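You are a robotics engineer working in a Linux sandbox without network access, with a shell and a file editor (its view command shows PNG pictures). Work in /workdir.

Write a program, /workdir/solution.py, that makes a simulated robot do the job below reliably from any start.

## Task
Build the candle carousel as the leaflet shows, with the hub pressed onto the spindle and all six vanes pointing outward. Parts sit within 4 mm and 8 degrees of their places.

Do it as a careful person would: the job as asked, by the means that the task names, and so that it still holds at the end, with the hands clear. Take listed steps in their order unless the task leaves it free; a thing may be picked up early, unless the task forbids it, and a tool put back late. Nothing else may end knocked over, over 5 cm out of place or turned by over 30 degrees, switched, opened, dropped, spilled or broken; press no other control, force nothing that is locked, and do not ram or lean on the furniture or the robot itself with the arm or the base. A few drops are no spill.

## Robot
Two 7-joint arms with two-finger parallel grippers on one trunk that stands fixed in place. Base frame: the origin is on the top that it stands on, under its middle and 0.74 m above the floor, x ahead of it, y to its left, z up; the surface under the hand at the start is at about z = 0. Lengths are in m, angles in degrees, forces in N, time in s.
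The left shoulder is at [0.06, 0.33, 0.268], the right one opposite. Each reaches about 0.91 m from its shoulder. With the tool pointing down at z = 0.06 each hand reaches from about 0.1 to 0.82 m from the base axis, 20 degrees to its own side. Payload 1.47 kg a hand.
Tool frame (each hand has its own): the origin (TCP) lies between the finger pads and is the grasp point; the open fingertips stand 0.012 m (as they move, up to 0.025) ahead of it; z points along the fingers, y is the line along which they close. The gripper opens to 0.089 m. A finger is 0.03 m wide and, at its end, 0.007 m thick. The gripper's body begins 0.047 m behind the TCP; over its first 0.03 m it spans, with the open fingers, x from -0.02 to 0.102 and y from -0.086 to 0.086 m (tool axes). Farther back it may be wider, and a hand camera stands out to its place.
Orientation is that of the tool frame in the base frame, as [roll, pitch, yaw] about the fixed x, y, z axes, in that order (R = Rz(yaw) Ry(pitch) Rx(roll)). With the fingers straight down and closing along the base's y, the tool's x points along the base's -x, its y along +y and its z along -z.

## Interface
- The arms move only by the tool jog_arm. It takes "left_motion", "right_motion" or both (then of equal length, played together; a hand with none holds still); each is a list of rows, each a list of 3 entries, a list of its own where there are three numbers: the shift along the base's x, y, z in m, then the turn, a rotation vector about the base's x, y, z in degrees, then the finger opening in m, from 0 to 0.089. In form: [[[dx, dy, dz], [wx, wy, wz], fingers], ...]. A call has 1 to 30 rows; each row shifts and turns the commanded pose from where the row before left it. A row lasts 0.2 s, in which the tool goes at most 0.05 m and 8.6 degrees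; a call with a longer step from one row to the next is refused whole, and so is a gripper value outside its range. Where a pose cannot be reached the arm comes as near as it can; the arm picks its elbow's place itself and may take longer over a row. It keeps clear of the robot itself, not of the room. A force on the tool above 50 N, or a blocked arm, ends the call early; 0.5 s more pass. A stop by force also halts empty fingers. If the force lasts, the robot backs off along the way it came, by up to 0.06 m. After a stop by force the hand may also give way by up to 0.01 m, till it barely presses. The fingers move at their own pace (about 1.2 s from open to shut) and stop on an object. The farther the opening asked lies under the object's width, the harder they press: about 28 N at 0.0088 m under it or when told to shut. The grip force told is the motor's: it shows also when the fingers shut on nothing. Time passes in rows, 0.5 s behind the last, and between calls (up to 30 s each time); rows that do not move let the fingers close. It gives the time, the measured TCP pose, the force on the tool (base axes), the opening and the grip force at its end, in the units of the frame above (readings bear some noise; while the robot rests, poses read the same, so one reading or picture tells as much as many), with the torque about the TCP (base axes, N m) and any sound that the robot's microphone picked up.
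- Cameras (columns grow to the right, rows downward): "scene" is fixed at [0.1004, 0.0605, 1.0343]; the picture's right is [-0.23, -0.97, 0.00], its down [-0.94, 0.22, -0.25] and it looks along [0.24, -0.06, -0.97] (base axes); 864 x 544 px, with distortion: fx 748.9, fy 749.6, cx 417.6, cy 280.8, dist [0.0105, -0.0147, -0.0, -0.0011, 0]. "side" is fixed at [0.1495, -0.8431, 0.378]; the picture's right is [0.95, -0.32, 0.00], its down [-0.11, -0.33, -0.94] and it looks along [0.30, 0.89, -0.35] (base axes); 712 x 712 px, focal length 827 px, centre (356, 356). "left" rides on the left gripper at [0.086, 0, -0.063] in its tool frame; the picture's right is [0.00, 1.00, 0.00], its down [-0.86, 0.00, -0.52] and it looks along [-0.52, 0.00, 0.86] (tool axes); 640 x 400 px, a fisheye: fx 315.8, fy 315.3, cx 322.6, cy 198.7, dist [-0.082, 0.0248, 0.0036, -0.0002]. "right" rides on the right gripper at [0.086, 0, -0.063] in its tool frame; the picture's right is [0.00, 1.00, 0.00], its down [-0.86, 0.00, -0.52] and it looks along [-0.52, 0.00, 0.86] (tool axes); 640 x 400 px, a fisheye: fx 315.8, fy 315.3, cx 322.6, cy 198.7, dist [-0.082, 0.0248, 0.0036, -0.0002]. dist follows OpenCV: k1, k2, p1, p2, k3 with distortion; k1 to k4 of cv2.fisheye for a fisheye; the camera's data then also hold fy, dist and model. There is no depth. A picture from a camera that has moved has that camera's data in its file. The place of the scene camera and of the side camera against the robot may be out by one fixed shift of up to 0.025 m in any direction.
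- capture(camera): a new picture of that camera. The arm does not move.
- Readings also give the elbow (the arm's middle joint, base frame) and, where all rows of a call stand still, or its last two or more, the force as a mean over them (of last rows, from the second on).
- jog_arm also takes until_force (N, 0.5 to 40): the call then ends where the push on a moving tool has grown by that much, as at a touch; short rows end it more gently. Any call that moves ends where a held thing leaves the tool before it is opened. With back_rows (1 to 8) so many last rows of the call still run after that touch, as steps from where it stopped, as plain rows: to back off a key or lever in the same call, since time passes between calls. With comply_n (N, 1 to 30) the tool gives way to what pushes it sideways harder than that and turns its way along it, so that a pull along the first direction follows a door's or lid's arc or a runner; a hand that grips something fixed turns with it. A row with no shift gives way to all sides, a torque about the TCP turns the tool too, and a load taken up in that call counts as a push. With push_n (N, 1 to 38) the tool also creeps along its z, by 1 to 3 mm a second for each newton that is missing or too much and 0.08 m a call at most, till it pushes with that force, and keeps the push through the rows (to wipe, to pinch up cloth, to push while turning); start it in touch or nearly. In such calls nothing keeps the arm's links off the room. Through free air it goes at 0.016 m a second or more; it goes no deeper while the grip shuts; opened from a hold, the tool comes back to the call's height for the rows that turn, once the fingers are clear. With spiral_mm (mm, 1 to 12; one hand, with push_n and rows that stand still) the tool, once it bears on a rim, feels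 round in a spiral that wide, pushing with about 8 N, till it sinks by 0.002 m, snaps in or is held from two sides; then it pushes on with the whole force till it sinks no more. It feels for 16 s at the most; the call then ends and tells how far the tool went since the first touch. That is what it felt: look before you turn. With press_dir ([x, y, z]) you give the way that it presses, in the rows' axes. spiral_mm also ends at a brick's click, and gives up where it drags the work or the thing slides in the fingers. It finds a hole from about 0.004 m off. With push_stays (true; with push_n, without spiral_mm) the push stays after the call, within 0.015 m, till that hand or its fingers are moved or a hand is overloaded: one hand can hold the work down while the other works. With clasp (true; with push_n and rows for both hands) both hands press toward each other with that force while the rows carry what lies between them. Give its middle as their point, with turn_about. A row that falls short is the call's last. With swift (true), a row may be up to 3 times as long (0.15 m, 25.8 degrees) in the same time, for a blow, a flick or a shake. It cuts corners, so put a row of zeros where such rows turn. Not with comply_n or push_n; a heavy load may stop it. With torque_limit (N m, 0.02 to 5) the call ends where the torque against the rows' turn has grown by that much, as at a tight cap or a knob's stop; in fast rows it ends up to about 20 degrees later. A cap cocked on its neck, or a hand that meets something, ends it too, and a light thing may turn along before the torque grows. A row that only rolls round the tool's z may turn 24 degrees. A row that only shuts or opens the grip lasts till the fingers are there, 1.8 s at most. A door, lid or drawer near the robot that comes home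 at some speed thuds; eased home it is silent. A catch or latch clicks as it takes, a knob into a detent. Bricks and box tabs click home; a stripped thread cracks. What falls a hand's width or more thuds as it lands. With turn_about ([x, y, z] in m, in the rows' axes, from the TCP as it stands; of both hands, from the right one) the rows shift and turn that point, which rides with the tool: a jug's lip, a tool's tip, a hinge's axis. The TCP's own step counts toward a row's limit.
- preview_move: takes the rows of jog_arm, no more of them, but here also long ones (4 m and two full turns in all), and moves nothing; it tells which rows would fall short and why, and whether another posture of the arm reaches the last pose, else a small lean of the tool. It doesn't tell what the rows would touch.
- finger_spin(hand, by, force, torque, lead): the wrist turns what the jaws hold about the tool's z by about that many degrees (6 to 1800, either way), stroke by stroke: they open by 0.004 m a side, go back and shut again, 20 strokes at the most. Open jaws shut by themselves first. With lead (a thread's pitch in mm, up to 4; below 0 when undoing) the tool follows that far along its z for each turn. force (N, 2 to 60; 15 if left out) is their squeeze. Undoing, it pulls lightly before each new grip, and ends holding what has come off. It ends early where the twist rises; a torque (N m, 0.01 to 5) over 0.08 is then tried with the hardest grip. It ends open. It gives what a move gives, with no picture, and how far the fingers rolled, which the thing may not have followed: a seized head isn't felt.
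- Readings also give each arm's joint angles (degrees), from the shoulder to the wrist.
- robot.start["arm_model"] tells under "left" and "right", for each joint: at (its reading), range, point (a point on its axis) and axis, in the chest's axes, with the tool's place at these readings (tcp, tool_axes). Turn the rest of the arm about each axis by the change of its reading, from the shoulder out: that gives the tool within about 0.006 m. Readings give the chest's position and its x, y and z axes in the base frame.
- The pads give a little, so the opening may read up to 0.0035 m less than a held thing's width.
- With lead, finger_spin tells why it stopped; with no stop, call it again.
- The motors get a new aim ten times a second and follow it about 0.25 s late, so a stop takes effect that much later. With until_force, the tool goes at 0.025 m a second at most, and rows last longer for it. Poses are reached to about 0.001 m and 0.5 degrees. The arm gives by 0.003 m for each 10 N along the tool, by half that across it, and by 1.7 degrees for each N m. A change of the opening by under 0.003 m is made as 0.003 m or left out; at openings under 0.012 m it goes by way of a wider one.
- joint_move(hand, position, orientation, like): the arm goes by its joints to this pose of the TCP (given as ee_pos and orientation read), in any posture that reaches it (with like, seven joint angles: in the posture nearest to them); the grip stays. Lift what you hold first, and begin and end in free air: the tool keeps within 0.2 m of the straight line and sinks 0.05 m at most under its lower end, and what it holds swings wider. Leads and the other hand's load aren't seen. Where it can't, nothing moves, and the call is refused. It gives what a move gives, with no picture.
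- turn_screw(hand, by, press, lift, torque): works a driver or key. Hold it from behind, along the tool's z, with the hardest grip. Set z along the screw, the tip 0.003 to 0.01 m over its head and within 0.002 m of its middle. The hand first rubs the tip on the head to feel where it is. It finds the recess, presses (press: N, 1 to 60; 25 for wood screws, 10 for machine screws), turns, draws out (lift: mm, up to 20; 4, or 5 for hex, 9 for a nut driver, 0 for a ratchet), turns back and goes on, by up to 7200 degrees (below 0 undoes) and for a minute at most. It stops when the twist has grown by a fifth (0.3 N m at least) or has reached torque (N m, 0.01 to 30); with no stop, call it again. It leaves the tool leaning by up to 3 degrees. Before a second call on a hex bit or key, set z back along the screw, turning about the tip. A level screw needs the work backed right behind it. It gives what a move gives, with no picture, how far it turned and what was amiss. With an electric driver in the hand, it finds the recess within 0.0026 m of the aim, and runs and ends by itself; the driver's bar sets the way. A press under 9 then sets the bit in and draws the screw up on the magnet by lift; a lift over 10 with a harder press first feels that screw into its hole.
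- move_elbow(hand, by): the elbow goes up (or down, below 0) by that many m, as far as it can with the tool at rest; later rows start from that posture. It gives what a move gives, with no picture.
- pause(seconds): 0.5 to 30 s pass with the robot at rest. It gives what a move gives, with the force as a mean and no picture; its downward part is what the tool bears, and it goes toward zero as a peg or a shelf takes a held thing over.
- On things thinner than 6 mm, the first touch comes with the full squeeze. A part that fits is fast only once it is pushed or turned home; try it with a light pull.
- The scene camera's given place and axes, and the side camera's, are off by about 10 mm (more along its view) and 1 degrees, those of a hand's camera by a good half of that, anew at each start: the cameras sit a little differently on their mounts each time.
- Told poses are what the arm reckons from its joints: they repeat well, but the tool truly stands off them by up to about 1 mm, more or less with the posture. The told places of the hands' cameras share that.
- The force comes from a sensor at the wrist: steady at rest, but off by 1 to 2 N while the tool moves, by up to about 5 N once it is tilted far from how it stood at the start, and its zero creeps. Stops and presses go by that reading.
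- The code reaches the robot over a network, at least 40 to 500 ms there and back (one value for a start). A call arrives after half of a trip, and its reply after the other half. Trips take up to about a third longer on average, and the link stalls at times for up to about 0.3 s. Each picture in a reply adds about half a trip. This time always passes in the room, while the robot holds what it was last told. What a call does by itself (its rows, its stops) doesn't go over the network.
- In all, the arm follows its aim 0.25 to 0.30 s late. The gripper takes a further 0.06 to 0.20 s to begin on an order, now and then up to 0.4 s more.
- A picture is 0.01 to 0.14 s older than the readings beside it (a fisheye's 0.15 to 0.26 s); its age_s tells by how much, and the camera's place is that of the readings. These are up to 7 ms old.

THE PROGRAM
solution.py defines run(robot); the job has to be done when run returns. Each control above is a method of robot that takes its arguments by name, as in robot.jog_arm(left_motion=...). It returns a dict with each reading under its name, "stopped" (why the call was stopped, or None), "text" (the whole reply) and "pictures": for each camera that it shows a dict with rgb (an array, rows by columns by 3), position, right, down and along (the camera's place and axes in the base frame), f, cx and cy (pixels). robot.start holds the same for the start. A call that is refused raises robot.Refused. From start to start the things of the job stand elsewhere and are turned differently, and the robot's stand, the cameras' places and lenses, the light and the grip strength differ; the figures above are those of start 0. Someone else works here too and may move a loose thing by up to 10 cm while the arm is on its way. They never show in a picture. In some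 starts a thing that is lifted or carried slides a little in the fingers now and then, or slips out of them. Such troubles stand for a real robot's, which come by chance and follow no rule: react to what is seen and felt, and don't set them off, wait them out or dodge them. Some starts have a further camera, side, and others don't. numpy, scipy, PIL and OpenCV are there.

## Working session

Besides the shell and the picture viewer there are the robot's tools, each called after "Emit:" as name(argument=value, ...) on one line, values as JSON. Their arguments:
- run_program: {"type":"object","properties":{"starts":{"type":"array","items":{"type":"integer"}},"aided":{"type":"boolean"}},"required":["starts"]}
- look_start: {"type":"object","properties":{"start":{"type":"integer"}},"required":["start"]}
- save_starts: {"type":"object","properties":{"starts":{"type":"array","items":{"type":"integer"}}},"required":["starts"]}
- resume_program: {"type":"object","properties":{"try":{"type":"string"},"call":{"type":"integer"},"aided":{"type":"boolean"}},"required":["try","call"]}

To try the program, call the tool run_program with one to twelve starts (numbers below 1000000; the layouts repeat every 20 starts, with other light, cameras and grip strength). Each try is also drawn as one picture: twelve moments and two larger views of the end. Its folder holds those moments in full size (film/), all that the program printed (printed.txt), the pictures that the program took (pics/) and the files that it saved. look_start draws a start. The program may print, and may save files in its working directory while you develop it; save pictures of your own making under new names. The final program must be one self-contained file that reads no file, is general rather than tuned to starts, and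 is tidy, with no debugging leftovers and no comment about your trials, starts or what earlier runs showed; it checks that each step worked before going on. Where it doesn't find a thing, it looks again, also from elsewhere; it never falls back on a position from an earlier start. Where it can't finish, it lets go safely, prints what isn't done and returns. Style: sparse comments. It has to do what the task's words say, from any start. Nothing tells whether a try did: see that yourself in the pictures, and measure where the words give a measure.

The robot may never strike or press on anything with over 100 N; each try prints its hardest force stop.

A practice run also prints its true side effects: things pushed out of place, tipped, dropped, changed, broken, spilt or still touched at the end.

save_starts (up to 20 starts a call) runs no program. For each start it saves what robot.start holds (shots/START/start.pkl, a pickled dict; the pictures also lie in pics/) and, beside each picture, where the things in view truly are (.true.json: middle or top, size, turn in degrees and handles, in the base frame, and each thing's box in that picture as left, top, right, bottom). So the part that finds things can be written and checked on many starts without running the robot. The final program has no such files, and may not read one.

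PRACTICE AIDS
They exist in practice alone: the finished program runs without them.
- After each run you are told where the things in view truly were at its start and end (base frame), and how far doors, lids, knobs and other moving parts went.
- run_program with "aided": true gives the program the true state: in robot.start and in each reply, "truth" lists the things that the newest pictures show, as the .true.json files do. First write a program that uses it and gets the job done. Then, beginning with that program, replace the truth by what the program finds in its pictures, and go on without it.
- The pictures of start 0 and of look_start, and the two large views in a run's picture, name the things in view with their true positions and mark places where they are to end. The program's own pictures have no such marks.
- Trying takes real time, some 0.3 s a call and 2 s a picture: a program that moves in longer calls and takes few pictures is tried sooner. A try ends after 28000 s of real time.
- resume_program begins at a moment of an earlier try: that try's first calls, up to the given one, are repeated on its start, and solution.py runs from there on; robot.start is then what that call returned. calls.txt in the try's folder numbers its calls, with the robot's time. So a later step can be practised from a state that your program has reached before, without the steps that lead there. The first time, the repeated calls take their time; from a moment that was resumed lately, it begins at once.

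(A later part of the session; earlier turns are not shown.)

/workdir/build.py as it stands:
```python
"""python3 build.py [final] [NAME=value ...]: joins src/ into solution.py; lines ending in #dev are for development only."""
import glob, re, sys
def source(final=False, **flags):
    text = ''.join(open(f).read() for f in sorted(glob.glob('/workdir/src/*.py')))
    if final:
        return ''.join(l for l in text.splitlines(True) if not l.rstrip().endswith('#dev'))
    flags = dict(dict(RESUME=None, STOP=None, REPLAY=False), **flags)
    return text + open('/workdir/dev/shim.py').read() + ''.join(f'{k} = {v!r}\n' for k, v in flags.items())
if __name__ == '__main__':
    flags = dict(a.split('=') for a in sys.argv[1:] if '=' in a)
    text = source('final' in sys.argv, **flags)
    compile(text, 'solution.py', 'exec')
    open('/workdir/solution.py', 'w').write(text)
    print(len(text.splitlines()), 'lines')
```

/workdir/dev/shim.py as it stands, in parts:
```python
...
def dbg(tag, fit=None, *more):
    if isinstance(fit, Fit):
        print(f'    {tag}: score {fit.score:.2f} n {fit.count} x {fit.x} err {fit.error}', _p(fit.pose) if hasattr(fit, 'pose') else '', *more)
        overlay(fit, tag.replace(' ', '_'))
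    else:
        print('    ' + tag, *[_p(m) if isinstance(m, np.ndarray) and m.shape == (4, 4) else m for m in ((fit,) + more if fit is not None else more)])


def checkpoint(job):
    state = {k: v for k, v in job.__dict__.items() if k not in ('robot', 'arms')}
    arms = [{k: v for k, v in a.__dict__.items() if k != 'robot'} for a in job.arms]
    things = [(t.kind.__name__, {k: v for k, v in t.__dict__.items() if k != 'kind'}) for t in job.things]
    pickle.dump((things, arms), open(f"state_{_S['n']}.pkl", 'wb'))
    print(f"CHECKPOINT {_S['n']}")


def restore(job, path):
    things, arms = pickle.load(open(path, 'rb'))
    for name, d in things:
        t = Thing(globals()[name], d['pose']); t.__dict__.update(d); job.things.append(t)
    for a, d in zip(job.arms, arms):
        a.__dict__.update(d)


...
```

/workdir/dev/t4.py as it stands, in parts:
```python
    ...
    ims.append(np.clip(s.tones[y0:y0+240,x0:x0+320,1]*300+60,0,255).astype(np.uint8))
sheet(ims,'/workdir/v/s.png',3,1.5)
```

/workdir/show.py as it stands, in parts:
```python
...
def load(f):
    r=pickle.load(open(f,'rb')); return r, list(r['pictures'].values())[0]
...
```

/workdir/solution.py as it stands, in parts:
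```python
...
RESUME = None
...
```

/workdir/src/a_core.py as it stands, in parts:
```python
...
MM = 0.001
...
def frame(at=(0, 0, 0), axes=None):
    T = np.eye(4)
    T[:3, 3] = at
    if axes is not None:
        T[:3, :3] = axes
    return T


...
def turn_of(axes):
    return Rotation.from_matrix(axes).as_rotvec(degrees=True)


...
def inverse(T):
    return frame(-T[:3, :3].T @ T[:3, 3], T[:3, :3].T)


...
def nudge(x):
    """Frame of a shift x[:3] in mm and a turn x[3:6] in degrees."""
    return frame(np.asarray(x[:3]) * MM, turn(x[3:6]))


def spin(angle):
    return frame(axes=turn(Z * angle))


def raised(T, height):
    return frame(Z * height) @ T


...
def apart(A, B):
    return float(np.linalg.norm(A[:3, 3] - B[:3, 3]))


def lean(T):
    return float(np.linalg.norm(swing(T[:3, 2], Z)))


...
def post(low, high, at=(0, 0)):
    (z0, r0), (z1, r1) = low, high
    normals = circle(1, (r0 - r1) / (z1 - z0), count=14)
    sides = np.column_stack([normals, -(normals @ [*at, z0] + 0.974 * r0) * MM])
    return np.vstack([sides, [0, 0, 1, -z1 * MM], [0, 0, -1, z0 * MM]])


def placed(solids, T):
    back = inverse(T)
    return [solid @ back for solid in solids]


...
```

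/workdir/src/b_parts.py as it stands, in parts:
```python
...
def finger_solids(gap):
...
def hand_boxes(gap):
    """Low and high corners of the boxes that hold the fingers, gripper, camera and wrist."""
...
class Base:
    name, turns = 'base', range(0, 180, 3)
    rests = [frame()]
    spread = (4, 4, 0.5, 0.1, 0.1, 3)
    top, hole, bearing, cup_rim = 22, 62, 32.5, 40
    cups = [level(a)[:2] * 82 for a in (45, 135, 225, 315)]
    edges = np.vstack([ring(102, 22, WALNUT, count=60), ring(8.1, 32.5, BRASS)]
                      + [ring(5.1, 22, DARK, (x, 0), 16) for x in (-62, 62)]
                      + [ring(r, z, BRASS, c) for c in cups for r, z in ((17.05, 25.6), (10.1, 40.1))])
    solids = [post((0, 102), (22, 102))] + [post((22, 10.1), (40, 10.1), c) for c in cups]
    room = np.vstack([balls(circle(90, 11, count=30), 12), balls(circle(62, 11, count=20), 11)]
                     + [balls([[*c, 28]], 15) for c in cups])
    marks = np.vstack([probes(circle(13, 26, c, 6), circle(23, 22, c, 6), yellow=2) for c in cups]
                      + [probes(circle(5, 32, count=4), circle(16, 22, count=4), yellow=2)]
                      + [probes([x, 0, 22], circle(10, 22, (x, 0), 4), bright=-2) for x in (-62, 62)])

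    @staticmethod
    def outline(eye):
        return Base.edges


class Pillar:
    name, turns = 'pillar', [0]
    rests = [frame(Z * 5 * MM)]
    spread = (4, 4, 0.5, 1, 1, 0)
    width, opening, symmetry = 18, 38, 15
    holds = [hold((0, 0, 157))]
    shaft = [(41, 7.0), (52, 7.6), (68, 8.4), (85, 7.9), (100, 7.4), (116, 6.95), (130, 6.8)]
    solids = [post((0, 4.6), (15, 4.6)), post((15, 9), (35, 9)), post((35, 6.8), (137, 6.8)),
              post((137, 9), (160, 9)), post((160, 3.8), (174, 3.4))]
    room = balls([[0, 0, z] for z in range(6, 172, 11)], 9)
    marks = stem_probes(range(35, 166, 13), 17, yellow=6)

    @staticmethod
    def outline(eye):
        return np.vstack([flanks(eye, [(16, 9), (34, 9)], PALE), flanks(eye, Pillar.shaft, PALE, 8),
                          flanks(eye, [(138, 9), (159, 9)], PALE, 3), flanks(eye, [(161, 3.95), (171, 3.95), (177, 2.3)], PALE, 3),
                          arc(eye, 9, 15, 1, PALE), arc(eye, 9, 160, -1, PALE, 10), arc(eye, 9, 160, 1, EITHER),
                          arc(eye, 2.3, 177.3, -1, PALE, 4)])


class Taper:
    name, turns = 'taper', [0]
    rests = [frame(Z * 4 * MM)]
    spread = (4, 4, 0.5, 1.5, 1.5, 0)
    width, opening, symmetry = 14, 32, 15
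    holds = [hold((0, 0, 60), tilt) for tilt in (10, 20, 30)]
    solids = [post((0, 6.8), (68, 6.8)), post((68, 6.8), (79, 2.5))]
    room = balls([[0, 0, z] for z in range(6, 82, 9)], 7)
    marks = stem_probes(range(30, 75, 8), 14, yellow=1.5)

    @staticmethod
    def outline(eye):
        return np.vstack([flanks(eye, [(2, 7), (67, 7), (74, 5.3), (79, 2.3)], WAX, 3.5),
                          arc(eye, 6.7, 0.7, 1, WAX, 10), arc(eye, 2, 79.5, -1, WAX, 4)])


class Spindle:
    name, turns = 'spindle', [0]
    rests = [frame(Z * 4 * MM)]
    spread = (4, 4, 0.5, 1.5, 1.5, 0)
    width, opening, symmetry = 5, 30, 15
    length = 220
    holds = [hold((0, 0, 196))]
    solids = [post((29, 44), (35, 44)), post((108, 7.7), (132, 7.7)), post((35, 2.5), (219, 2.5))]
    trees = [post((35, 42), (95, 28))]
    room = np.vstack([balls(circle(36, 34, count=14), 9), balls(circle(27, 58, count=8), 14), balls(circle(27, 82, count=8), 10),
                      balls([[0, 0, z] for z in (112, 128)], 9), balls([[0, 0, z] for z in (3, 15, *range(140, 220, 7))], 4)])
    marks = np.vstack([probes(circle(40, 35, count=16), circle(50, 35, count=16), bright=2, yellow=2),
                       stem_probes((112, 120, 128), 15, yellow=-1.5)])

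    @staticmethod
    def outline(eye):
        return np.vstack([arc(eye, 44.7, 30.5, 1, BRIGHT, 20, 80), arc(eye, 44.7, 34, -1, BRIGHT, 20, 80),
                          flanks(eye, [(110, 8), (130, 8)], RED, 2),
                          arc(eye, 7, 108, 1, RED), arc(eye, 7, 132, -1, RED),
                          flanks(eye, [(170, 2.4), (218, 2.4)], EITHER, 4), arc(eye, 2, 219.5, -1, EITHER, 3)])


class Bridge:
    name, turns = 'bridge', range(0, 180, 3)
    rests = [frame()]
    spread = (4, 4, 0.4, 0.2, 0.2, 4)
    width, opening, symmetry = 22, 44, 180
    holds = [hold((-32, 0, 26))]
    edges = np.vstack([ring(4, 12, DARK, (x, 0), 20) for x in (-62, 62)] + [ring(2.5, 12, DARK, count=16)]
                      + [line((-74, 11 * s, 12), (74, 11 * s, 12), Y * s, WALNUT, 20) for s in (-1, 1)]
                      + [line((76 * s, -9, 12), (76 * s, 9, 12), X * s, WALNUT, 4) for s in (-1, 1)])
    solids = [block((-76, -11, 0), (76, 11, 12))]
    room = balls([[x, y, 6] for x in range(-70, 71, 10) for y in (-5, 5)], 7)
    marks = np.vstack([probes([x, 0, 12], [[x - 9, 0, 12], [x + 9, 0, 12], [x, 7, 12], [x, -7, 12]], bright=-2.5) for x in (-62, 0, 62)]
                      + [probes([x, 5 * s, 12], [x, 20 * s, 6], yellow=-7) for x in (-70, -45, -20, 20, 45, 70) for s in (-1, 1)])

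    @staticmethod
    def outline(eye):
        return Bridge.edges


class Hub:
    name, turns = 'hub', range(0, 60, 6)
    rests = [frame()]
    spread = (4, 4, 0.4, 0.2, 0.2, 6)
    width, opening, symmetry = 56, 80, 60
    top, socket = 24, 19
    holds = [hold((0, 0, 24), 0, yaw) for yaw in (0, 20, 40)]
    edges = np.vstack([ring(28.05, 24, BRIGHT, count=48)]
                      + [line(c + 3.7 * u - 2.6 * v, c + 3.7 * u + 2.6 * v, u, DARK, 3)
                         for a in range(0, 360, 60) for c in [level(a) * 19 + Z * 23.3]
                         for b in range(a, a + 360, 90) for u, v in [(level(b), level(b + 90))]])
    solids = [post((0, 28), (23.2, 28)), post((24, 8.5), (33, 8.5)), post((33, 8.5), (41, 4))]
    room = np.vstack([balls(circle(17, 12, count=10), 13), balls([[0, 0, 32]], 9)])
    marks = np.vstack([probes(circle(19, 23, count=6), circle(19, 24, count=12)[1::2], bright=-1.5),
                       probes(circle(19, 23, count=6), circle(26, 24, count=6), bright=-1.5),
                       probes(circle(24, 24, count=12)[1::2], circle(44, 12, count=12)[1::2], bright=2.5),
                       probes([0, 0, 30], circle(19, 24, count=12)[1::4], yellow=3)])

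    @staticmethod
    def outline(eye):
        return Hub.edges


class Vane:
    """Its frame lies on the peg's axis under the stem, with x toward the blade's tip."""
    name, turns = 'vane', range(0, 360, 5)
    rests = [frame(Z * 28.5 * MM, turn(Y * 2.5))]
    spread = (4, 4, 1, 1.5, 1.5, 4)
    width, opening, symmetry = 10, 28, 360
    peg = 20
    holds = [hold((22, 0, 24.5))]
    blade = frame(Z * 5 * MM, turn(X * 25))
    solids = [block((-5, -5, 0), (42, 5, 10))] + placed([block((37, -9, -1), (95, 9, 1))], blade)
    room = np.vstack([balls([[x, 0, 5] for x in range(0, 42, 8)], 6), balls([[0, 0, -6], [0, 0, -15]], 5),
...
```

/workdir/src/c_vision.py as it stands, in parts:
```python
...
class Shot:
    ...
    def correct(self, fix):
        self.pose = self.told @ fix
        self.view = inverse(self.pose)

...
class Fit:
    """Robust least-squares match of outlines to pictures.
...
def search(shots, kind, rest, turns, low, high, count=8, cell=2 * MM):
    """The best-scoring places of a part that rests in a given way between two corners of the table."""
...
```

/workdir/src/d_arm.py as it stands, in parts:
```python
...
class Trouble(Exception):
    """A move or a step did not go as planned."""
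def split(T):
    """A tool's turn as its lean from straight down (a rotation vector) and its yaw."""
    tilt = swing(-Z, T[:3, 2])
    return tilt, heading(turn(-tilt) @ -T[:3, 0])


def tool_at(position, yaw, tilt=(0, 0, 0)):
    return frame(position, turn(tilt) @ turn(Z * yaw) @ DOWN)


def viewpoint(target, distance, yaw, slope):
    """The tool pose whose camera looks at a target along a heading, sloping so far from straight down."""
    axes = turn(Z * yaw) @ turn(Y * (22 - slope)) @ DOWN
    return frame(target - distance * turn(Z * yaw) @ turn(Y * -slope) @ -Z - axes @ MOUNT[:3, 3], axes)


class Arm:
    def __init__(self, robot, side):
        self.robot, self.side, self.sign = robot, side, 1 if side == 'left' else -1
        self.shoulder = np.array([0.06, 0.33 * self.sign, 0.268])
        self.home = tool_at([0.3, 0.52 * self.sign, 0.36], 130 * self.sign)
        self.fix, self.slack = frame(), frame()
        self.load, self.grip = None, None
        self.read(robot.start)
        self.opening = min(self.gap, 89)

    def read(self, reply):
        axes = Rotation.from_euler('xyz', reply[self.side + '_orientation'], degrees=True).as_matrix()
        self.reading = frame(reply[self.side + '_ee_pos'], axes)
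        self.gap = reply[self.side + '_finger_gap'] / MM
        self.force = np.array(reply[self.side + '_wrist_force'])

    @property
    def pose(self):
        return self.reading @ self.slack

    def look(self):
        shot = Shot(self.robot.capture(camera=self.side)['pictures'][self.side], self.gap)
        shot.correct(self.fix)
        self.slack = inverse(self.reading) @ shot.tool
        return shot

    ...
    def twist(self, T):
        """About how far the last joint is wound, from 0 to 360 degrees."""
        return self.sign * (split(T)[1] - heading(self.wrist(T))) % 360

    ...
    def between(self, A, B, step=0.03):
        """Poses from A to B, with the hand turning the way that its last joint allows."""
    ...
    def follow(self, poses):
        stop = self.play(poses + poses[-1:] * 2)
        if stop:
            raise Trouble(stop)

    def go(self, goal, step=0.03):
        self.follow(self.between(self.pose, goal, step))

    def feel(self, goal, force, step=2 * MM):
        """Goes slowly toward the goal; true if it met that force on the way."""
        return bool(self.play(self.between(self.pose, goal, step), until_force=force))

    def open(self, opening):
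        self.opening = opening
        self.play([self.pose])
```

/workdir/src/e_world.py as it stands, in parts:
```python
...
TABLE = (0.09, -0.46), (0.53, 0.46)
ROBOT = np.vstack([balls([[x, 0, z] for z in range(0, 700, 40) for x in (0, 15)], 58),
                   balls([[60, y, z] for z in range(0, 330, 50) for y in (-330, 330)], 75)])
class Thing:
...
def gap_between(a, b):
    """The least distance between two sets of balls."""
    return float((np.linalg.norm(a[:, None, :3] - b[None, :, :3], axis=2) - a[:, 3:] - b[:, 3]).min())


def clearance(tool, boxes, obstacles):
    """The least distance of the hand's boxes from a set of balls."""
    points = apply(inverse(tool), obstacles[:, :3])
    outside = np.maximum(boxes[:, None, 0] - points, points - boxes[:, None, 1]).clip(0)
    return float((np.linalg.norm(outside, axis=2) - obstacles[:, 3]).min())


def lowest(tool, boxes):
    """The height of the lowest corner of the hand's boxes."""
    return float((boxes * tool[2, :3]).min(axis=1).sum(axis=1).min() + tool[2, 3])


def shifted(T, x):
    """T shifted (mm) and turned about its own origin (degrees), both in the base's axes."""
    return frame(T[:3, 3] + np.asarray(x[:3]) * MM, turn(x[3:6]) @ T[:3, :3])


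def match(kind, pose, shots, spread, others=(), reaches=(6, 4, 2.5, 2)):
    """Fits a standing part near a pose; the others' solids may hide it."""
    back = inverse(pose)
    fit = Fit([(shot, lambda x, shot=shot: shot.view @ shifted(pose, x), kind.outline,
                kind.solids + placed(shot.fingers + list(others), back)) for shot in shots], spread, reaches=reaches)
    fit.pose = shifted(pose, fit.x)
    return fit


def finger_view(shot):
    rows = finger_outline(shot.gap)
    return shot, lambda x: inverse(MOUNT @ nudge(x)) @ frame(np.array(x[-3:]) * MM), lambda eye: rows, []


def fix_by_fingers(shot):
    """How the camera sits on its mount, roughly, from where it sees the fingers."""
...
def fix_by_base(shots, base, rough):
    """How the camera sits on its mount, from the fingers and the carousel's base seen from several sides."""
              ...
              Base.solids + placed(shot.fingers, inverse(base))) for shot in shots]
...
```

```bash
cd /workdir && python3 - <<'EOF'
s=open('src/d_arm.py').read()
s=s.replace("self.home = tool_at([0.3, 0.52 * self.sign, 0.36], 130 * self.sign)","self.home = tool_at([0.39, 0.48 * self.sign, 0.36], 130 * self.sign)")
s=s.replace("self.fix, self.slack = frame(), frame()","self.fix, self.slack = frame(), np.zeros(6)")
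s=s.replace("        return self.reading @ self.slack","        return shifted(self.reading, self.slack)")
s=s.replace("        self.slack = inverse(self.reading) @ shot.tool","        self.slack = offset(self.reading, shot.tool)")
s=s.replace("        self.force = np.array(reply[self.side + '_wrist_force'])\n","        self.force = np.array(reply[self.side + '_wrist_force'])\n        self.elbow = reply[self.side + '_elbow'][2]\n")
open('src/d_arm.py','w').write(s)
s=open('src/e_world.py').read()
a=s.index("def shifted(T, x):"); b=s.index("def match(")
blk=s[a:b]; s=s[:a]+s[b:]
s=s.replace("def finger_view(shot):",'''def match_held(kind, grip, shot):
    """Fits a part between the fingers, near the pose that it should have in the tool's frame."""
    fingers = placed(finger_solids(shot.gap), inverse(grip))
    view = shot, lambda x: shot.view @ shot.tool @ nudge(x) @ grip, kind.outline, kind.solids + fingers
    fit = Fit([view], (2, 0.15, 2, 0.25, 2, 0.3))
    fit.pose = nudge(fit.x) @ grip
    return fit


def finger_view(shot):''')
s=s.replace("frame(np.array(x[-3:]) * MM)","frame(np.array(x[-3:]) * MM + X * 0.4 * MM)")
open('src/e_world.py','w').write(s)
s=open('src/a_core.py').read()
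s=s.replace("def spin(angle):",blk+'''def offset(A, B):
    """The shift and turn with which shifted takes A to B."""
    return np.r_[(B[:3, 3] - A[:3, 3]) / MM, turn_of(B[:3, :3] @ A[:3, :3].T)]


def spin(angle):''')
open('src/a_core.py','w').write(s)
EOF
cat > src/f_job.py <<'EOF'


# ---------------------------------------------------------------- the job

RACKS = 32 * MM
COUNTS = {Base: 1, Spindle: 1, Vane: 6, Hub: 1, Bridge: 1, Taper: 4, Pillar: 2}


def centred(grip, hold):
    """The pose that a part takes in the tool's frame once the fingers have squared it up."""
    x = offset(frame(), grip @ hold)
    return nudge(x * [1, 0, 1, 0, 1, 0]) @ inverse(hold)


class Job:
    def __init__(self, robot):
        self.robot = robot
        self.arms = [Arm(robot, 'left'), Arm(robot, 'right')]
        self.things = []

    def all(self, kind):
        return [thing for thing in self.things if thing.kind is kind]

    def obstacles(self, *without):
        return np.vstack([ROBOT] + [thing.room() for thing in self.things if thing not in without])

    def solids(self, *without):
        return [solid for thing in self.things if thing not in without for solid in placed(thing.kind.solids, thing.pose)]

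    # ------------------------------------------------------------ moving

    def park(self, arm):
        if apart(arm.pose, arm.home) > 0.02:
            self.travel(arm, arm.home)

    def use(self, arm):
        for other in self.arms:
            if other is not arm:
                self.park(other)

    def route(self, arm, goal):
        """The lowest free way to a place over the goal."""
        obstacles, boxes = self.obstacles(arm.load), hand_boxes(max(arm.gap, arm.opening))

        def room(T):
            least = min(clearance(T, boxes, obstacles), lowest(T, boxes) - RACKS)
            if arm.load:
                held = arm.load.room(T @ arm.grip)
                least = min(least, gap_between(held, obstacles), (held[:, 2] - held[:, 3]).min() - RACKS)
            return least

        for margin in (14 * MM, 6 * MM):
            for height in np.arange(min(arm.pose[2, 3], goal[2, 3]), 0.47, 0.015):
                A, B = (raised(T, max(0, height - T[2, 3])) for T in (arm.pose, goal))
                middle = [0.36, (A[1, 3] + B[1, 3]) / 2, max(A[2, 3], B[2, 3])]
                for keys in ([A, B], [A, frame(A[:3, 3], B[:3, :3]), B], [A, frame(B[:3, 3], A[:3, :3]), B],
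                             [A, frame(middle, A[:3, :3]), frame(middle, B[:3, :3]), B]):
                    if min(room(A), room(B)) > margin and all(room(T) > margin and arm.strain(T) < 1.3 for P, Q in zip(keys, keys[1:])
                                                              for T in arm.between(P, Q, 0.012)):
                        return keys
        raise Trouble('no free way')

    def travel(self, arm, goal, down=True):
        keys = [arm.pose] + self.route(arm, goal) + [goal] * down
        poses = []
        for A, B in zip(keys, keys[1:]):
            if np.abs(offset(A, B)).max() > 0.1:
                poses += arm.between(A, B) + [B]
        if poses:
            arm.follow(poses)

    # ------------------------------------------------------------ looking

    def overview(self, arm):
        shots = []
        for x, y, yaw, slope in ((0.3, 0.0, 260, 15), (0.28, 0.2, 190, 22), (0.33, 0.3, 100, 25), (0.35, 0.25, 35, 22)):
            arm.go(viewpoint(np.array([x, y * arm.sign, 0]), 0.42, yaw * arm.sign, slope), 0.045)
            shots.append(arm.look())
        return shots

    def calibrate(self, arm):
        shots = self.overview(arm)
        rough = max((fix_by_fingers(shot) for shot in shots[:2]), key=lambda fit: fit.count)
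        dbg('fingers', rough)  #dev
        arm.fix = nudge(rough.x)
        for shot in shots:
            shot.correct(arm.fix)
        score, base = search(shots, Base, Base.rests[0], Base.turns, *TABLE, count=1, cell=3 * MM)[0]
        close = []
        for yaw, slope, opening in ((20, 30, 89), (130, 12, 45), (240, 30, 24)):
            arm.opening = opening
            arm.go(viewpoint(base[:3, 3] + Z * 0.02, 0.22, yaw * arm.sign, slope), 0.045)
            close.append(arm.look())
        base = match(Base, base, close[:1], Base.spread, reaches=(10, 6, 4, 2)).pose
        fit = fix_by_base(close + shots[:1], base, rough.x)
        dbg('calibration', fit, score)  #dev
        arm.fix = nudge(fit.x)
        for shot in shots:
            shot.correct(arm.fix)
        arm.opening = 89
        arm.go(raised(arm.pose, arm.home[2, 3] - arm.pose[2, 3]), 0.045)
        return shots

    def fit(self, thing, shots, spread=None):
        others = self.solids(thing, *(arm.load for arm in self.arms))
        others += [solid for arm in self.arms if arm.load for solid in placed(arm.load.kind.solids, arm.pose @ arm.grip)]
        if thing.kind is Taper and not thing.seated and lean(thing.pose) < 30:
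            others += placed([post((-5, 30), (16, 30))], thing.pose)
        return match(thing.kind, thing.pose, shots, spread or thing.kind.spread, others)

    def survey(self, shots):
        for kind, count in COUNTS.items():
            found = []
            for score, pose in search(shots, kind, kind.rests[0], kind.turns, *TABLE, count + 4, kind.cell * MM):
                thing = Thing(kind, pose)
                fit = self.fit(thing, sorted(shots, key=lambda shot: apart(shot.pose, pose))[:4])
                thing.pose = fit.pose
                found.append((fit.score + score, fit.score, thing))
            for total, score, thing in sorted(found, key=lambda entry: -entry[0]):
                if score > 0.45 and len(self.all(kind)) < count and gap_between(thing.room(), self.obstacles()) > -6 * MM:
                    self.things.append(thing)
                    dbg(f'{kind.name} {total:.2f} {score:.2f}', thing.pose)  #dev

    def recheck(self, thing, shots, spread=None):
        fit = self.fit(thing, shots, spread)
        dbg(thing.kind.name, fit)  #dev
        if fit.score < 0.4:
            raise Trouble(f'the {thing.kind.name} is not where it was')
        thing.pose = fit.pose

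    def regrip(self, arm, shot):
        fit = match_held(arm.load.kind, arm.grip, shot)
        dbg('held ' + arm.load.kind.name, fit)  #dev
        arm.grip = fit.pose

    # ------------------------------------------------------------ handling

    def cost(self, arm, tool, gap, obstacles):
        boxes = hand_boxes(gap)
        room = min(clearance(raised(tool, h), boxes, obstacles) for h in (0, 0.02, 0.04, 0.06))
        strain = max(arm.strain(tool), arm.strain(raised(tool, 0.1)))
        return strain ** 2 + 5 * max(0, strain - 0.8) + max(0, 1 - room / 0.025) ** 2 + 300 * max(0, 0.004 - room)

    def plan(self, thing, seat):
        """The arm, the hold in the part's frame and the part's turn on its seat that are easiest."""
        kind, obstacles, options = thing.kind, self.obstacles(thing), []
        for arm in self.arms:
            for rank, hold in enumerate(kind.holds):
                picks = [(self.cost(arm, thing.pose @ spin(a) @ hold, kind.opening, obstacles), a) for a in range(0, 360, kind.symmetry)]
                places = [(self.cost(arm, seat @ spin(b) @ hold, kind.opening, obstacles), b) for b in range(0, 360, kind.notch)]
                for first, a in sorted(picks)[:8]:
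                    for second, b in sorted(places)[:12]:
                        winding = abs(arm.twist(thing.pose @ spin(a) @ hold) - arm.twist(seat @ spin(b) @ hold))
                        extra = 0.03 * rank + winding / 3000 + 0.2 * (apart(arm.pose, arm.home) < 0.02)
                        options.append((first + second + extra, arm, spin(a) @ hold, seat @ spin(b - a)))
        cost, arm, hold, seat = min(options, key=lambda option: option[0])
        dbg(f'plan {arm.side} cost {cost:.2f}', thing.pose @ hold, seat @ hold)  #dev
        return arm, hold, seat

    def take(self, arm, thing, hold):
        kind = thing.kind
        arm.opening = kind.opening
        self.travel(arm, raised(thing.pose @ hold, 0.055))
        self.recheck(thing, [arm.look()])
        arm.go(raised(thing.pose @ hold, 0.04))
        if arm.feel(raised(thing.pose @ hold, 0.004), 8, 5 * MM):
            raise Trouble('the fingers met something')
        self.recheck(thing, [arm.look()])
        arm.go(thing.pose @ hold)
        grip = centred(inverse(arm.pose) @ thing.pose, hold)
        arm.open(0)
        if not -4 < arm.gap - kind.width < 1.5:
            raise Trouble('the fingers missed it')
        arm.load, arm.grip = thing, grip
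        arm.go(raised(arm.pose, 0.03), 8 * MM)

    def insert(self, arm, goal, depth):
        for height in (8, 4, 1.5):
            arm.go(raised(goal, (depth + height) * MM))
        arm.feel(raised(goal, -arm.load.kind.slack * MM), 12, 1.5 * MM)
        dbg('inserted', offset(goal, arm.pose), arm.force, arm.pose @ arm.grip)  #dev

    def release(self, arm):
        thing = arm.load
        thing.pose = arm.pose @ arm.grip
        arm.load = None
        arm.open(thing.kind.opening)
        arm.go(raised(arm.pose, 0.055), 0.01)

    def mount(self, thing, support, place):
        """Takes a part and puts it on its place, given in the frame of the thing that carries it."""
        kind = thing.kind
        arm, hold, seat = self.plan(thing, support.pose @ place)
        self.use(arm)
        if kind is Bridge:
            self.inspect(arm)
        self.take(arm, thing, hold)
        place = inverse(support.pose) @ seat

        def goal():
            return support.pose @ place @ inverse(arm.grip)

        hover = (kind.depth + 18) * MM
        self.travel(arm, raised(goal(), hover), down=False)
        for _ in range(3):
            shot = arm.look()
            self.regrip(arm, shot)
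            self.recheck(support, [shot])
            if apart(arm.pose, raised(goal(), hover)) < 8 * MM:
                break
            arm.go(raised(goal(), arm.pose[2, 3] - goal()[2, 3]))
            arm.go(raised(goal(), hover), 0.015)
        self.insert(arm, goal(), kind.depth)
        self.regrip(arm, arm.look())
        self.release(arm)
        thing.seated = True
        self.recheck(thing, [arm.look()], (2, 2, 3, 2, 2, 3))
        dbg('result', offset(support.pose @ place, thing.pose))  #dev
        checkpoint(self)  #dev

    def inspect(self, arm):
        pass


def run(robot):
    job = Job(robot)
    if RESUME:  #dev
        restore(job, RESUME)  #dev
    else:  #dev
        left, right = job.arms
        for arm in job.arms:
            arm.go(raised(arm.pose, 0.36 - arm.pose[2, 3]))
        left.go(left.home, 0.045)
        shots = job.calibrate(right)
        right.go(right.home, 0.045)
        job.survey(shots + job.calibrate(left))
        checkpoint(job)  #dev
    base = job.all(Base)[0]
    for thing, x in zip(job.all(Pillar), (-62, 62)):
        job.mount(thing, base, frame(np.array([x, 0, 7]) * MM))
    job.mount(job.all(Spindle)[0], base, frame(Z * 14 * MM))
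    for thing, c in zip(job.all(Taper)[:2], Base.cups):
        job.mount(thing, base, frame(np.array([*c, 26]) * MM))
EOF
python3 - <<'EOF'
s=open('/workdir/src/b_parts.py').read()
s=s.replace("name, turns = 'base', range(0, 180, 3)","name, turns, cell = 'base', range(0, 180, 3), 3")
s=s.replace("name, turns = 'pillar', [0]","name, turns, cell = 'pillar', [0], 2\n    notch, depth, slack = 15, 15, 3")
s=s.replace("name, turns = 'taper', [0]","name, turns, cell = 'taper', [0], 2\n    notch, depth, slack = 15, 14, 8")
s=s.replace("name, turns = 'spindle', [0]","name, turns, cell = 'spindle', [0], 2\n    notch, depth, slack = 15, 18.5, 12")
s=s.replace("name, turns = 'bridge', range(0, 180, 3)","name, turns, cell = 'bridge', range(0, 180, 3), 2\n    notch, depth, slack = 180, 67, 3")
s=s.replace("name, turns = 'hub', range(0, 60, 6)","name, turns, cell = 'hub', range(0, 60, 6), 2\n    notch, depth, slack = 15, 14, 8")
s=s.replace("name, turns = 'vane', range(0, 360, 5)","name, turns, cell = 'vane', range(0, 360, 5), 3\n    notch, depth, slack = 360, 20, 3")
open('/workdir/src/b_parts.py','w').write(s)
EOF
python3 build.py
```

```text
1109 lines
```

Emit:
run_program(starts=[0], aided=true)

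```text
start 0: the program ran to its end; ended at 288 s after 121 calls; force stops 0; side effects: none; picture: runs/007_start0/film.png
truly, at the start (base frame, m): carousel base middle [0.386, -0.025, 0.02], turned -96.0 degrees; pillar middle [0.44, 0.385, 0.094], turned -90.0 degrees; pillar middle [0.44, 0.335, 0.094], turned -90.0 degrees; beeswax taper middle [0.44, 0.28, 0.044], turned -90.0 degrees; beeswax taper middle [0.44, 0.238, 0.044], turned -90.0 degrees; beeswax taper middle [0.44, 0.196, 0.044], turned -90.0 degrees; beeswax taper middle [0.44, 0.154, 0.044], turned -90.0 degrees; tree spindle middle [0.295, 0.35, 0.114], turned -90.0 degrees; top bridge middle [0.236, 0.236, 0.006], turned -31.0 degrees; vane middle [0.273, -0.206, 0.026], turned -90.0 degrees; vane middle [0.335, -0.206, 0.026], turned -90.0 degrees; vane middle [0.397, -0.206, 0.026], turned -90.0 degrees; vane middle [0.273, -0.348, 0.026], turned -90.0 degrees; vane middle [0.335, -0.348, 0.026], turned -90.0 degrees; vane middle [0.397, -0.348, 0.026], turned -90.0 degrees; vane hub middle [0.177, 0.053, 0.021], turned -120.0 degrees
truly, at the end (base frame, m): carousel base middle [0.386, -0.025, 0.02], turned -96.0 degrees; pillar middle [0.393, 0.037, 0.096], turned -141.0 degrees; pillar middle [0.379, -0.087, 0.096], turned -141.0 degrees; beeswax taper middle [0.373, 0.052, 0.037], turned 166.0 degrees; beeswax taper middle [0.44, 0.238, 0.044], turned -90.0 degrees; beeswax taper middle [0.44, 0.196, 0.044], turned -90.0 degrees; beeswax taper middle [0.44, 0.154, 0.044], turned -90.0 degrees; tree spindle middle [0.386, -0.025, 0.116], turned -141.0 degrees; top bridge middle [0.236, 0.236, 0.006], turned -31.0 degrees; vane middle [0.273, -0.206,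 0.026], turned -90.0 degrees; vane middle [0.335, -0.206, 0.026], turned -90.0 degrees; vane middle [0.397, -0.206, 0.026], turned -90.0 degrees; vane middle [0.273, -0.348, 0.026], turned -90.0 degrees; vane middle [0.335, -0.348, 0.026], turned -90.0 degrees; vane middle [0.397, -0.348, 0.026], turned -90.0 degrees; vane hub middle [0.177, 0.053, 0.021], turned -120.0 degrees
Traceback (most recent call last):
  File "solution.py", line 1099, in run
    _run(Logged(robot))
    ~~~~^^^^^^^^^^^^^^^
  File "solution.py", line 991, in run
    job.mount(thing, base, frame(np.array([*c, 26]) * MM))
    ~~~~~~~~~^^^^^^^^^^^^^^^^^^^^^^^^^^^^^^^^^^^^^^^^^^^^^
  File "solution.py", line 965, in mount
    self.recheck(thing, [arm.look()], (2, 2, 3, 2, 2, 3))
    ~~~~~~~~~~~~^^^^^^^^^^^^^^^^^^^^^^^^^^^^^^^^^^^^^^^^^
  File "solution.py", line 876, in recheck
    raise Trouble(f'the {thing.kind.name} is not where it was')
<run_path>.Trouble: the taper is not where it was

calls 121 pics 38 wall 260 cpu 30
```

```bash
cd /workdir && sed -n '/CHECKPOINT/,$p' runs/007_start0/trace.txt | grep -v capture | cut -c1-260 | sed -n '1,22p;46,100p'
```

```text
CHECKPOINT 35
    plan left cost 0.00 [439.06 333.03 161.03] yaw 90.0 lean [ 0.13 -0.06] [378.12 -86.95 162.67] yaw 38.6 lean [-0.06  0.01]
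  #36 t114 jog l 16r  p[440.7 333.3 215.3] o[179.8  -0.3  90.3] F[ 0.1  0.  -0.2] gap 38.4 q[ 18 -17 -17 136  -6  60  95] e0.56 
    pillar: score 0.70 n 47 x [ 0.52  2.6   0.13  0.61 -0.15  0.  ] err [0.24 1.34 0.47 0.48 0.1  0.  ] [439.75 335.98   4.16] yaw -0.0 lean [ 0.74 -0.21]
  #38 t116 jog l 3r  p[439.4 334.4 200.6] o[179.7  -0.8  90.3] F[ 0.  -0.3 -0.3] gap 38.4 q[ 17 -16 -17 138  -6  58  95] e0.56 
  #39 t119 jog l 8r {'until_force': 8} p[439.3 334.4 165. ] o[179.9  -0.8  89.8] F[-0.2 -0.2 -0.3] gap 38.4 q[ 17 -13 -17 141  -6  51  94] e0.56 
    pillar: score 0.56 n 29 x [-0.78  1.05  0.01  0.34  0.26  0.  ] err [0.42 1.7  0.38 0.58 0.16 0.  ] [438.97 337.02   4.17] yaw -0.0 lean [1.08 0.05]
  #41 t121 jog l 3r  p[439.  334.7 160.6] o[-179.8   -1.4   90.3] F[ 0.1 -0.3 -0.1] gap 38.4 q[ 17 -12 -17 141  -6  51  95] e0.56 
  #42 t123 jog l 1r  p[439.  334.6 160.7] o[-179.8   -1.4   90.3] F[-0.1 -0.1 -0.2] gap 18.1 q[ 17 -13 -17 141  -6  51  95] e0.56 
  #43 t125 jog l 6r  p[439.3 334.8 191.2] o[-179.8   -1.4   90.3] F[ 0.  -0.4 -0.6] gap 18.1 q[ 20 -16 -19 138  -8  57  96] e0.56 
  #44 t130 jog l 22r  p[377.7 -87.  265.9] o[180.   -0.3  38.5] F[-0.1 -0.2 -0.6] gap 18.1 q[42  9 12 99 -2 71 93] e0.55 
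    held pillar: score 0.78 n 56 x [ 0.06 -0.12 -0.09 -0.29 -0.8  -0.  ] err [0.63 0.06 0.46 0.06 0.19 0.3 ] [ -2.88   0.66 156.48] yaw 90.0 lean [-0.29 -1.03]
    base: score 0.91 n 228 x [ 0.13  1.02  0.45 -0.01 -0.01  0.3 ] err [0.1  0.08 0.24 0.09 0.09 0.06] [385.15 -24.47  -0.94] yaw 83.9 lean [-0.07 -0.  ]
  #46 t132 jog l 3r  p[379.2 -85.6 266. ] o[-179.7   -0.7   39. ] F[ 0.  -0.4 -0.4] gap 18.1 q[42 10 12 99 -3 72 93] e0.55 
  #47 t135 jog l 7r  p[378.9 -85.8 194.9] o[-179.7   -1.4   39. ] F[-0.3 -0.3 -0.2] gap 18.1 q[ 42  12  12 107  -4  61  95] e0.54 
    held pillar: score 0.78 n 56 x [-0.27  0.07  0.18  0.06  0.14  0.  ] err [0.67 0.06 0.49 0.06 0.2  0.3 ] [ -2.75   0.56 156.66] yaw 90.0 lean [-0.22 -0.89]
    base: score 0.89 n 212 x [-0.16 -0.12  0.52 -0.    0.01  0.05] err [0.08 0.06 0.17 0.09 0.09 0.05] [384.98 -24.59  -0.42] yaw 83.9 lean [-0.07  0.01]
  #49 t137 jog l 3r  p[378.8 -85.7 186.2] o[-180.   -1.   39.] F[-0.1 -0.4 -0.4] gap 18.1 q[ 45  13   8 108  -3  59  94] e0.54 
  #50 t139 jog l 3r  p[379.4 -85.  181.8] o[-179.5   -0.7   39. ] F[-0.1 -0.3 -0.3] gap 18.1 q[ 45  13   8 108  -3  59  94] e0.54 
  #51 t140 jog l 3r  p[379.  -85.7 179.7] o[179.7  -0.6  39.5] F[-0.2 -0.2 -0.2] gap 18.1 q[ 45  13   8 109  -3  58  94] e0.54 
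  #52 t144 jog l 14r {'until_force': 12} p[379.3 -86.2 162.4] o[-179.9   -1.1   39. ] F[-0.9  0.7  3.8] gap 18.1 q[ 45  14   8 110  -4  56  94] e0.54 
    inserted [ 0.24 -0.77 -0.8   0.1  -0.23 -0.07] [-0.9  0.7  3.8] [379.3  -86.73   5.86] yaw -51.1 lean [ 0.02 -0.22]
  #71 t181 jog l 3r  p[391.8  38.2 180.7] o[179.9  -0.2 -95.8] F[-0.4 -0.1 -0.2] gap 17.6 q[ 53  -2 -12 128   0  55 -54] e0.56 
  #72 t182 jog l 3r  p[391.9  37.7 178.7] o[180.    0.3 -95.9] F[-0.2 -0.2 -0.1] gap 17.6 q[ 53  -2 -11 127  -1  54 -54] e0.56 
  #73 t186 jog l 13r {'until_force': 12} p[392.1  37.1 162.7] o[179.8   0.3 -95.9] F[-1.4  0.9  5.9] gap 17.6 q[ 53   0 -11 128   0  52 -54] e0.56 
    inserted [ 0.41 -0.79  0.38  0.33  0.21  0.02] [-1.4  0.9  5.9] [391.46  36.62   6.93] yaw -51.0 lean [0.23 0.3 ]
    held pillar: score 0.81 n 58 x [-0.13 -0.    0.05 -0.02 -0.08 -0.  ] err [0.63 0.06 0.47 0.06 0.19 0.3 ] [  0.6    0.31 156.22] yaw -45.0 lean [-0.14 -0.02]
  #75 t189 jog l 1r  p[391.9  37.2 162.6] o[179.9   0.3 -95.9] F[-0.2 -0.3 -0.1] gap 38.4 q[ 53   0 -11 129   0  52 -54] e0.56 
  #76 t191 jog l 8r  p[391.3  37.8 215. ] o[179.8  -0.2 -95.9] F[-0.4 -0.2 -0.2] gap 38.4 q[ 52  -4 -11 124  -1  60 -54] e0.56 
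    pillar: score 0.77 n 66 x [-0.29 -0.21  1.42 -0.19  0.07  0.  ] err [0.16 0.49 1.15 0.23 0.07 3.  ] [391.37  36.53   7.77] yaw -51.0 lean [0.1  0.31]
    result [-0.25  0.01  1.22  0.2   0.22  0.06]
CHECKPOINT 77
    plan left cost 0.00 [293.88 349.81 198.82] yaw -90.0 lean [-0.26  0.4 ] [385.39 -24.81 209.67] yaw -141.1 lean [-0.09  0.09]
  #78 t197 jog l 20r  p[293.5 350.4 254.2] o[179.6  -0.2 -90.2] F[-0.2 -0.1  0.1] gap 30.4 q[ 32 -57 -26 151 -22  84 -71] e0.47 
    spindle: score 0.74 n 66 x [ 0.97 -0.1   0.08 -0.22 -0.27  0.  ] err [0.16 0.22 0.45 0.14 0.06 0.  ] [293.47 348.83   2.9 ] yaw -0.0 lean [-0.48  0.14]
  #80 t199 jog l 3r  p[294.1 350.2 238.3] o[-179.9   -0.3  -89.7] F[-0.1 -0.2  0.1] gap 30.4 q[ 31 -58 -27 154 -22  81 -70] e0.47 
  #81 t202 jog l 8r {'until_force': 8} p[293.1 351.2 202.3] o[179.6  -0.2 -90.1] F[-0.2  0.   0.1] gap 30.4 q[ 30 -57 -30 159 -25  76 -71] e0.47 
    spindle: score 0.81 n 72 x [-0.02  0.78  0.34  0.22  0.11  0.  ] err [0.13 0.18 0.39 0.21 0.04 0.  ] [293.44 349.6    3.24] yaw -0.0 lean [-0.25  0.25]
  #83 t204 jog l 3r  p[294.  350.9 199. ] o[179.6  -0.2 -89.6] F[-0.2 -0.2 -0.2] gap 30.4 q[ 30 -56 -30 159 -25  75 -70] e0.47 
  #84 t206 jog l 1r  p[294.1 350.9 199. ] o[179.7  -0.2 -89.6] F[-0.1 -0.3 -0.1] gap 4.8 q[ 30 -56 -30 159 -25  75 -70] e0.47 
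  #85 t208 jog l 6r  p[294.4 351.  229.5] o[179.6  -0.2 -89.7] F[-0.5 -0.3 -0.8] gap 4.8 q[ 31 -57 -28 155 -23  80 -70] e0.47 
  #86 t214 jog l 23r  p[385.2 -24.3 393.5] o[ 179.9   -0.2 -140.7] F[-0.2 -0.2 -0.6] gap 4.8 q[ 56   2  -9  87   1  91 -94] e0.56 
    held spindle: score 0.89 n 58 x [ 1.28  0.02 -0.53 -0.07 -0.38 -0.  ] err [0.87 0.11 0.49 0.06 0.25 0.3 ] [ -0.13   0.27 195.33] yaw -90.0 lean [-0.07 -0.39]
    base: score 0.73 n 135 x [-2.59 -0.7  -0.26  0.02  0.   -0.17] err [0.15 0.14 0.41 0.1  0.1  0.1 ] [382.48 -25.85  -0.59] yaw 83.8 lean [-0.07  0.09]
  #88 t216 jog l 3r  p[383.9 -24.4 394.1] o[-179.8   -0.6 -141.2] F[-0.4 -0.2 -0.9] gap 4.8 q[ 56   2  -9  88   1  90 -94] e0.56 
  #89 t219 jog l 12r  p[383.7 -24.5 244.5] o[-179.8   -0.6 -141.1] F[-0.4 -0.2 -0.5] gap 4.8 q[ 55   1  -8 113   1  66 -94] e0.56 
    held spindle: score 0.86 n 56 x [ 0.15  0.06 -0.09 -0.08 -0.    0.  ] err [0.84 0.11 0.48 0.06 0.25 0.3 ] [  0.01   0.58 195.23] yaw -90.0 lean [-0.15 -0.4 ]
    base: score 0.87 n 141 x [ 1.71  0.73 -0.03  0.01  0.04  0.13] err [0.1  0.11 0.29 0.09 0.09 0.08] [384.18 -25.13  -0.62] yaw 83.9 lean [-0.07  0.13]
  #91 t222 jog l 3r  p[386.1 -23.5 235.1] o[ 179.9   -0.2 -141.1] F[-0.4 -0.3 -0.7] gap 4.8 q[ 55   2  -8 113   0  65 -94] e0.56 
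  #92 t223 jog l 3r  p[384.8 -24.2 231.1] o[-179.8   -0.6 -141.1] F[-0.2 -0.2 -0.7] gap 4.8 q[ 55   2  -8 114   1  64 -94] e0.56 
  #93 t225 jog l 3r  p[385.8 -23.3 227.6] o[-179.8   -0.6 -141.1] F[-0.4 -0.2 -0.7] gap 4.8 q[ 55   2  -8 115   1  63 -95] e0.56 
  #94 t230 jog l 21r {'until_force': 12} p[386.2 -24.2 200.7] o[-179.8   -0.6 -140.6] F[-0.4  0.7  6.3] gap 4.8 q[ 54   4  -7 117   1  59 -94] e0.56 
    inserted [ 0.66 -0.45 -7.44 -0.16 -0.02  0.35] [-0.4  0.7  6.3] [384.96 -26.12   5.94] yaw -50.7 lean [-0.23  0.11]
    held spindle: score 0.86 n 56 x [ 0.01 -0.   -0.07 -0.31 -0.34 -0.01] err [0.82 0.11 0.48 0.06 0.24 0.3 ] [ -1.15   1.64 195.15] yaw -90.0 lean [-0.46 -0.74]
  #96 t232 jog l 1r  p[386.  -24.1 200.7] o[-179.9   -0.6 -140.6] F[-0.6 -0.4  0.1] gap 30.0 q[ 54   4  -7 117   1  59 -94] e0.56 
  #97 t235 jog l 8r  p[385.8 -23.7 251.1] o[-179.9   -0.6 -140.6] F[-0.4 -0.2 -0.2] gap 30.0 q[ 54   1  -7 112   1  67 -94] e0.56 
    spindle: score 0.89 n 79 x [-1.   -0.62  0.62 -0.3   0.29  0.  ] err [0.2  0.2  0.88 0.13 0.15 3.  ] [384.34 -25.27   6.55] yaw -50.7 lean [-0.04  0.25]
    result [ 0.12 -0.16 -6.83  0.03  0.12  0.39]
CHECKPOINT 98
    plan left cost 0.59 [439.67 279.98  63.36] yaw 89.7 lean [-7.51 -2.17] [332.88  38.79  85.42] yaw -156.1 lean [ 3.98 -9.01]
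  #99 t243 jog l 30r  p[433.6 251.1 267.6] o[175.4   5.8  67.3] F[-0.3  0.   0.1] gap 32.8 q[ 18 -21  -8 132   4  66  76] e0.56 
  #100 t247 jog l 13r  p[438.1 280.6 118. ] o[177.7   7.7  90. ] F[-0.1 -0.1  0.1] gap 32.8 q[ 15  -9 -10 147   9  39  88] e0.56 
    taper: score 0.69 n 29 x [-2.3  -3.54  0.15  1.06  1.67  0.  ] err [0.26 1.5  0.47 1.32 0.29 0.  ] [439.66 279.04   3.61] yaw -0.1 lean [ 3.55 -0.52]
  #102 t249 jog l 3r  p[439.3 275.3 103.3] o[179.2   6.5  89.6] F[0.  0.1 0.1] gap 32.8 q[ 15  -5 -10 146   9  38  88] e0.56 
  #103 t251 jog l 8r {'until_force': 8} p[439.8 276.1  67.4] o[179.8   6.4  90.1] F[-0.2  0.   0.1] gap 32.8 q[ 16   1 -10 147  12  32  86] e0.56 
    taper: score 0.76 n 32 x [-0.61  1.89  0.03  0.11  0.85  0.  ] err [0.15 1.29 0.4  1.25 0.17 0.  ] [439.05 280.93   3.65] yaw -0.1 lean [3.66 0.33]
  #105 t254 jog l 3r  p[439.9 278.3  63. ] o[-179.8    6.3   90.2] F[-0.2 -0.2  0.2] gap 32.8 q[ 16   2 -10 147  12  32  85] e0.56 
  #106 t255 jog l 1r  p[439.8 278.2  63. ] o[-179.8    6.3   90.2] F[-0.3 -0.1  0.1] gap 11.5 q[ 16   2 -10 147  12  32  85] e0.56 
  #107 t257 jog l 6r  p[439.8 277.8  93.2] o[-179.8    6.3   90.2] F[ 0.   0.1 -0.2] gap 11.5 q[ 15  -3 -10 146  10  38  88] e0.56 
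  #108 t264 jog l 30r  p[361.3 158.2 153.9] o[-175.1   -2.7  -59.4] F[-0.2 -0.4  0.2] gap 11.5 q[ 46 -22 -15 152 -12  45 -19] e0.56 
  #109 t270 jog l 22r  p[332.7  38.4 153.5] o[ 180.     9.6 -156.3] F[-0.4 -0.5  0. ] gap 11.5 q[ 70 -10 -18 141 -17  47 -94] e0.57 
    held taper: score 0.43 n 13 x [-1.5  -0.2   2.4   0.4  -1.87 -0.08] err [1.4  0.12 0.86 0.17 1.15 0.3 ] [ 6.16 -0.63 61.66] yaw 89.9 lean [0.41 8.16]
    base: score 0.82 n 180 x [ 1.57  1.22 -0.01  0.1   0.15  0.18] err [0.11 0.07 0.13 0.08 0.07 0.05] [385.75 -23.9   -0.63] yaw 84.1 lean [0.03 0.28]
  #111 t272 jog l 3r  p[331.8  39.6 153.6] o[ 179.8    8.1 -155.8] F[-0.3 -0.6  0.1] gap 11.5 q[ 70 -10 -19 140 -15  48 -95] e0.57 
  #112 t274 jog l 5r  p[331.9  39.2 119.2] o[ 179.5    7.8 -155.9] F[-0.4 -0.8  0.1] gap 11.5 q[ 69  -5 -19 142 -14  42 -95] e0.56 
    held taper: score 0.55 n 17 x [-0.59 -0.09  0.65  0.21  0.09 -0.03] err [1.42 0.11 0.79 0.15 1.09 0.3 ] [ 5.67 -0.96 62.3 ] yaw 89.9 lean [0.63 8.24]
    base: score 0.84 n 166 x [ 0.27 -0.42  0.1  -0.02  0.14 -0.08] err [0.1  0.07 0.11 0.07 0.06 0.05] [386.02 -24.33  -0.53] yaw 84.0 lean [0.02 0.42]
```

```bash
cd /workdir && tail -22 runs/007_start0/trace.txt | grep -v capture | cut -c1-230 | head -12; cat > ov.py <<'EOF'
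import sys,glob,cv2,numpy as np
from PIL import Image
run=sys.argv[1]; H=int(sys.argv[2]); fs=[f for p in sys.argv[3:] for f in sorted(glob.glob(f'/workdir/runs/{run}/fits/{p}*.jpg' if run!='.' else f'/workdir/dev/fits/{p}*.jpg'))]
rows=[[]]; w=0
for f in fs:
    im=cv2.imread(f); k=H/im.shape[0]; k=min(k,1500/im.shape[1]); im=cv2.resize(im,None,fx=k,fy=k,interpolation=cv2.INTER_AREA); im=np.pad(im,((0,max(0,H-im.shape[0])),(0,3),(0,0)))[:H]
    cv2.putText(im,f.split('/')[-1][:-4],(3,14),0,0.5,(255,255,255),1)
    if w+im.shape[1]>1510 and rows[-1]: rows.append([]); w=0
    rows[-1].append(im); w+=im.shape[1]
rows=[np.hstack(r) for r in rows]; W=max(r.shape[1] for r in rows)
cv2.imwrite('/workdir/v/s.png',np.vstack([np.pad(r,((0,3),(0,W-r.shape[1]),(0,0))) for r in rows]))
EOF
python3 ov.py 007_start0 400 '*taper' 037 040 048_held
```

```text
  #117 t282 jog l 16r {'until_force': 12} p[331.4  38.   99.3] o[ 179.3    7.7 -156.4] F[-0.2 -0.7  0.5] gap 11.5 q[ 69  -2 -19 143 -14  38 -96] e0.56 stopped in row 8 (left hand): the force on the tool changed by as much as was a
    inserted [-0.21 -0.94 11.46 -0.23  0.13 -0.4 ] [-0.2 -0.7  0.5] [334.25  38.17  37.32] yaw 113.6 lean [-0.21  0.55]
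    held taper: score 0.31 n 10 x [ 0.3  -0.06 -1.21  0.13  2.   -0.02] err [1.42 0.12 0.75 0.18 1.14 0.3 ] [ 8.13 -1.16 60.86] yaw 89.9 lean [ 0.76 10.24]
  #119 t284 jog l 1r  p[331.3  38.1  99.2] o[ 179.3    7.7 -156.3] F[-0.4 -0.7  0.3] gap 32.3 q[ 69  -2 -19 143 -14  38 -96] e0.56 
  #120 t287 jog l 8r  p[331.7  39.1 154.2] o[ 179.3    7.6 -156.4] F[-0.3 -0.6  0. ] gap 32.3 q[ 68  -9 -18 140 -14  48 -96] e0.56 
    taper: score 0.32 n 18 x [-1.76  2.07 -1.36  2.59  0.52 -0.26] err [1.   0.54 2.14 0.55 1.08 2.99] [330.09  39.31  36.81] yaw 113.4 lean [1.48 2.84]
Traceback (most recent call last):
  File "solution.py", line 1099, in run
    _run(Logged(robot))
    ~~~~^^^^^^^^^^^^^^^
  File "solution.py", line 991, in run
    job.mount(thing, base, frame(np.array([*c, 26]) * MM))
```

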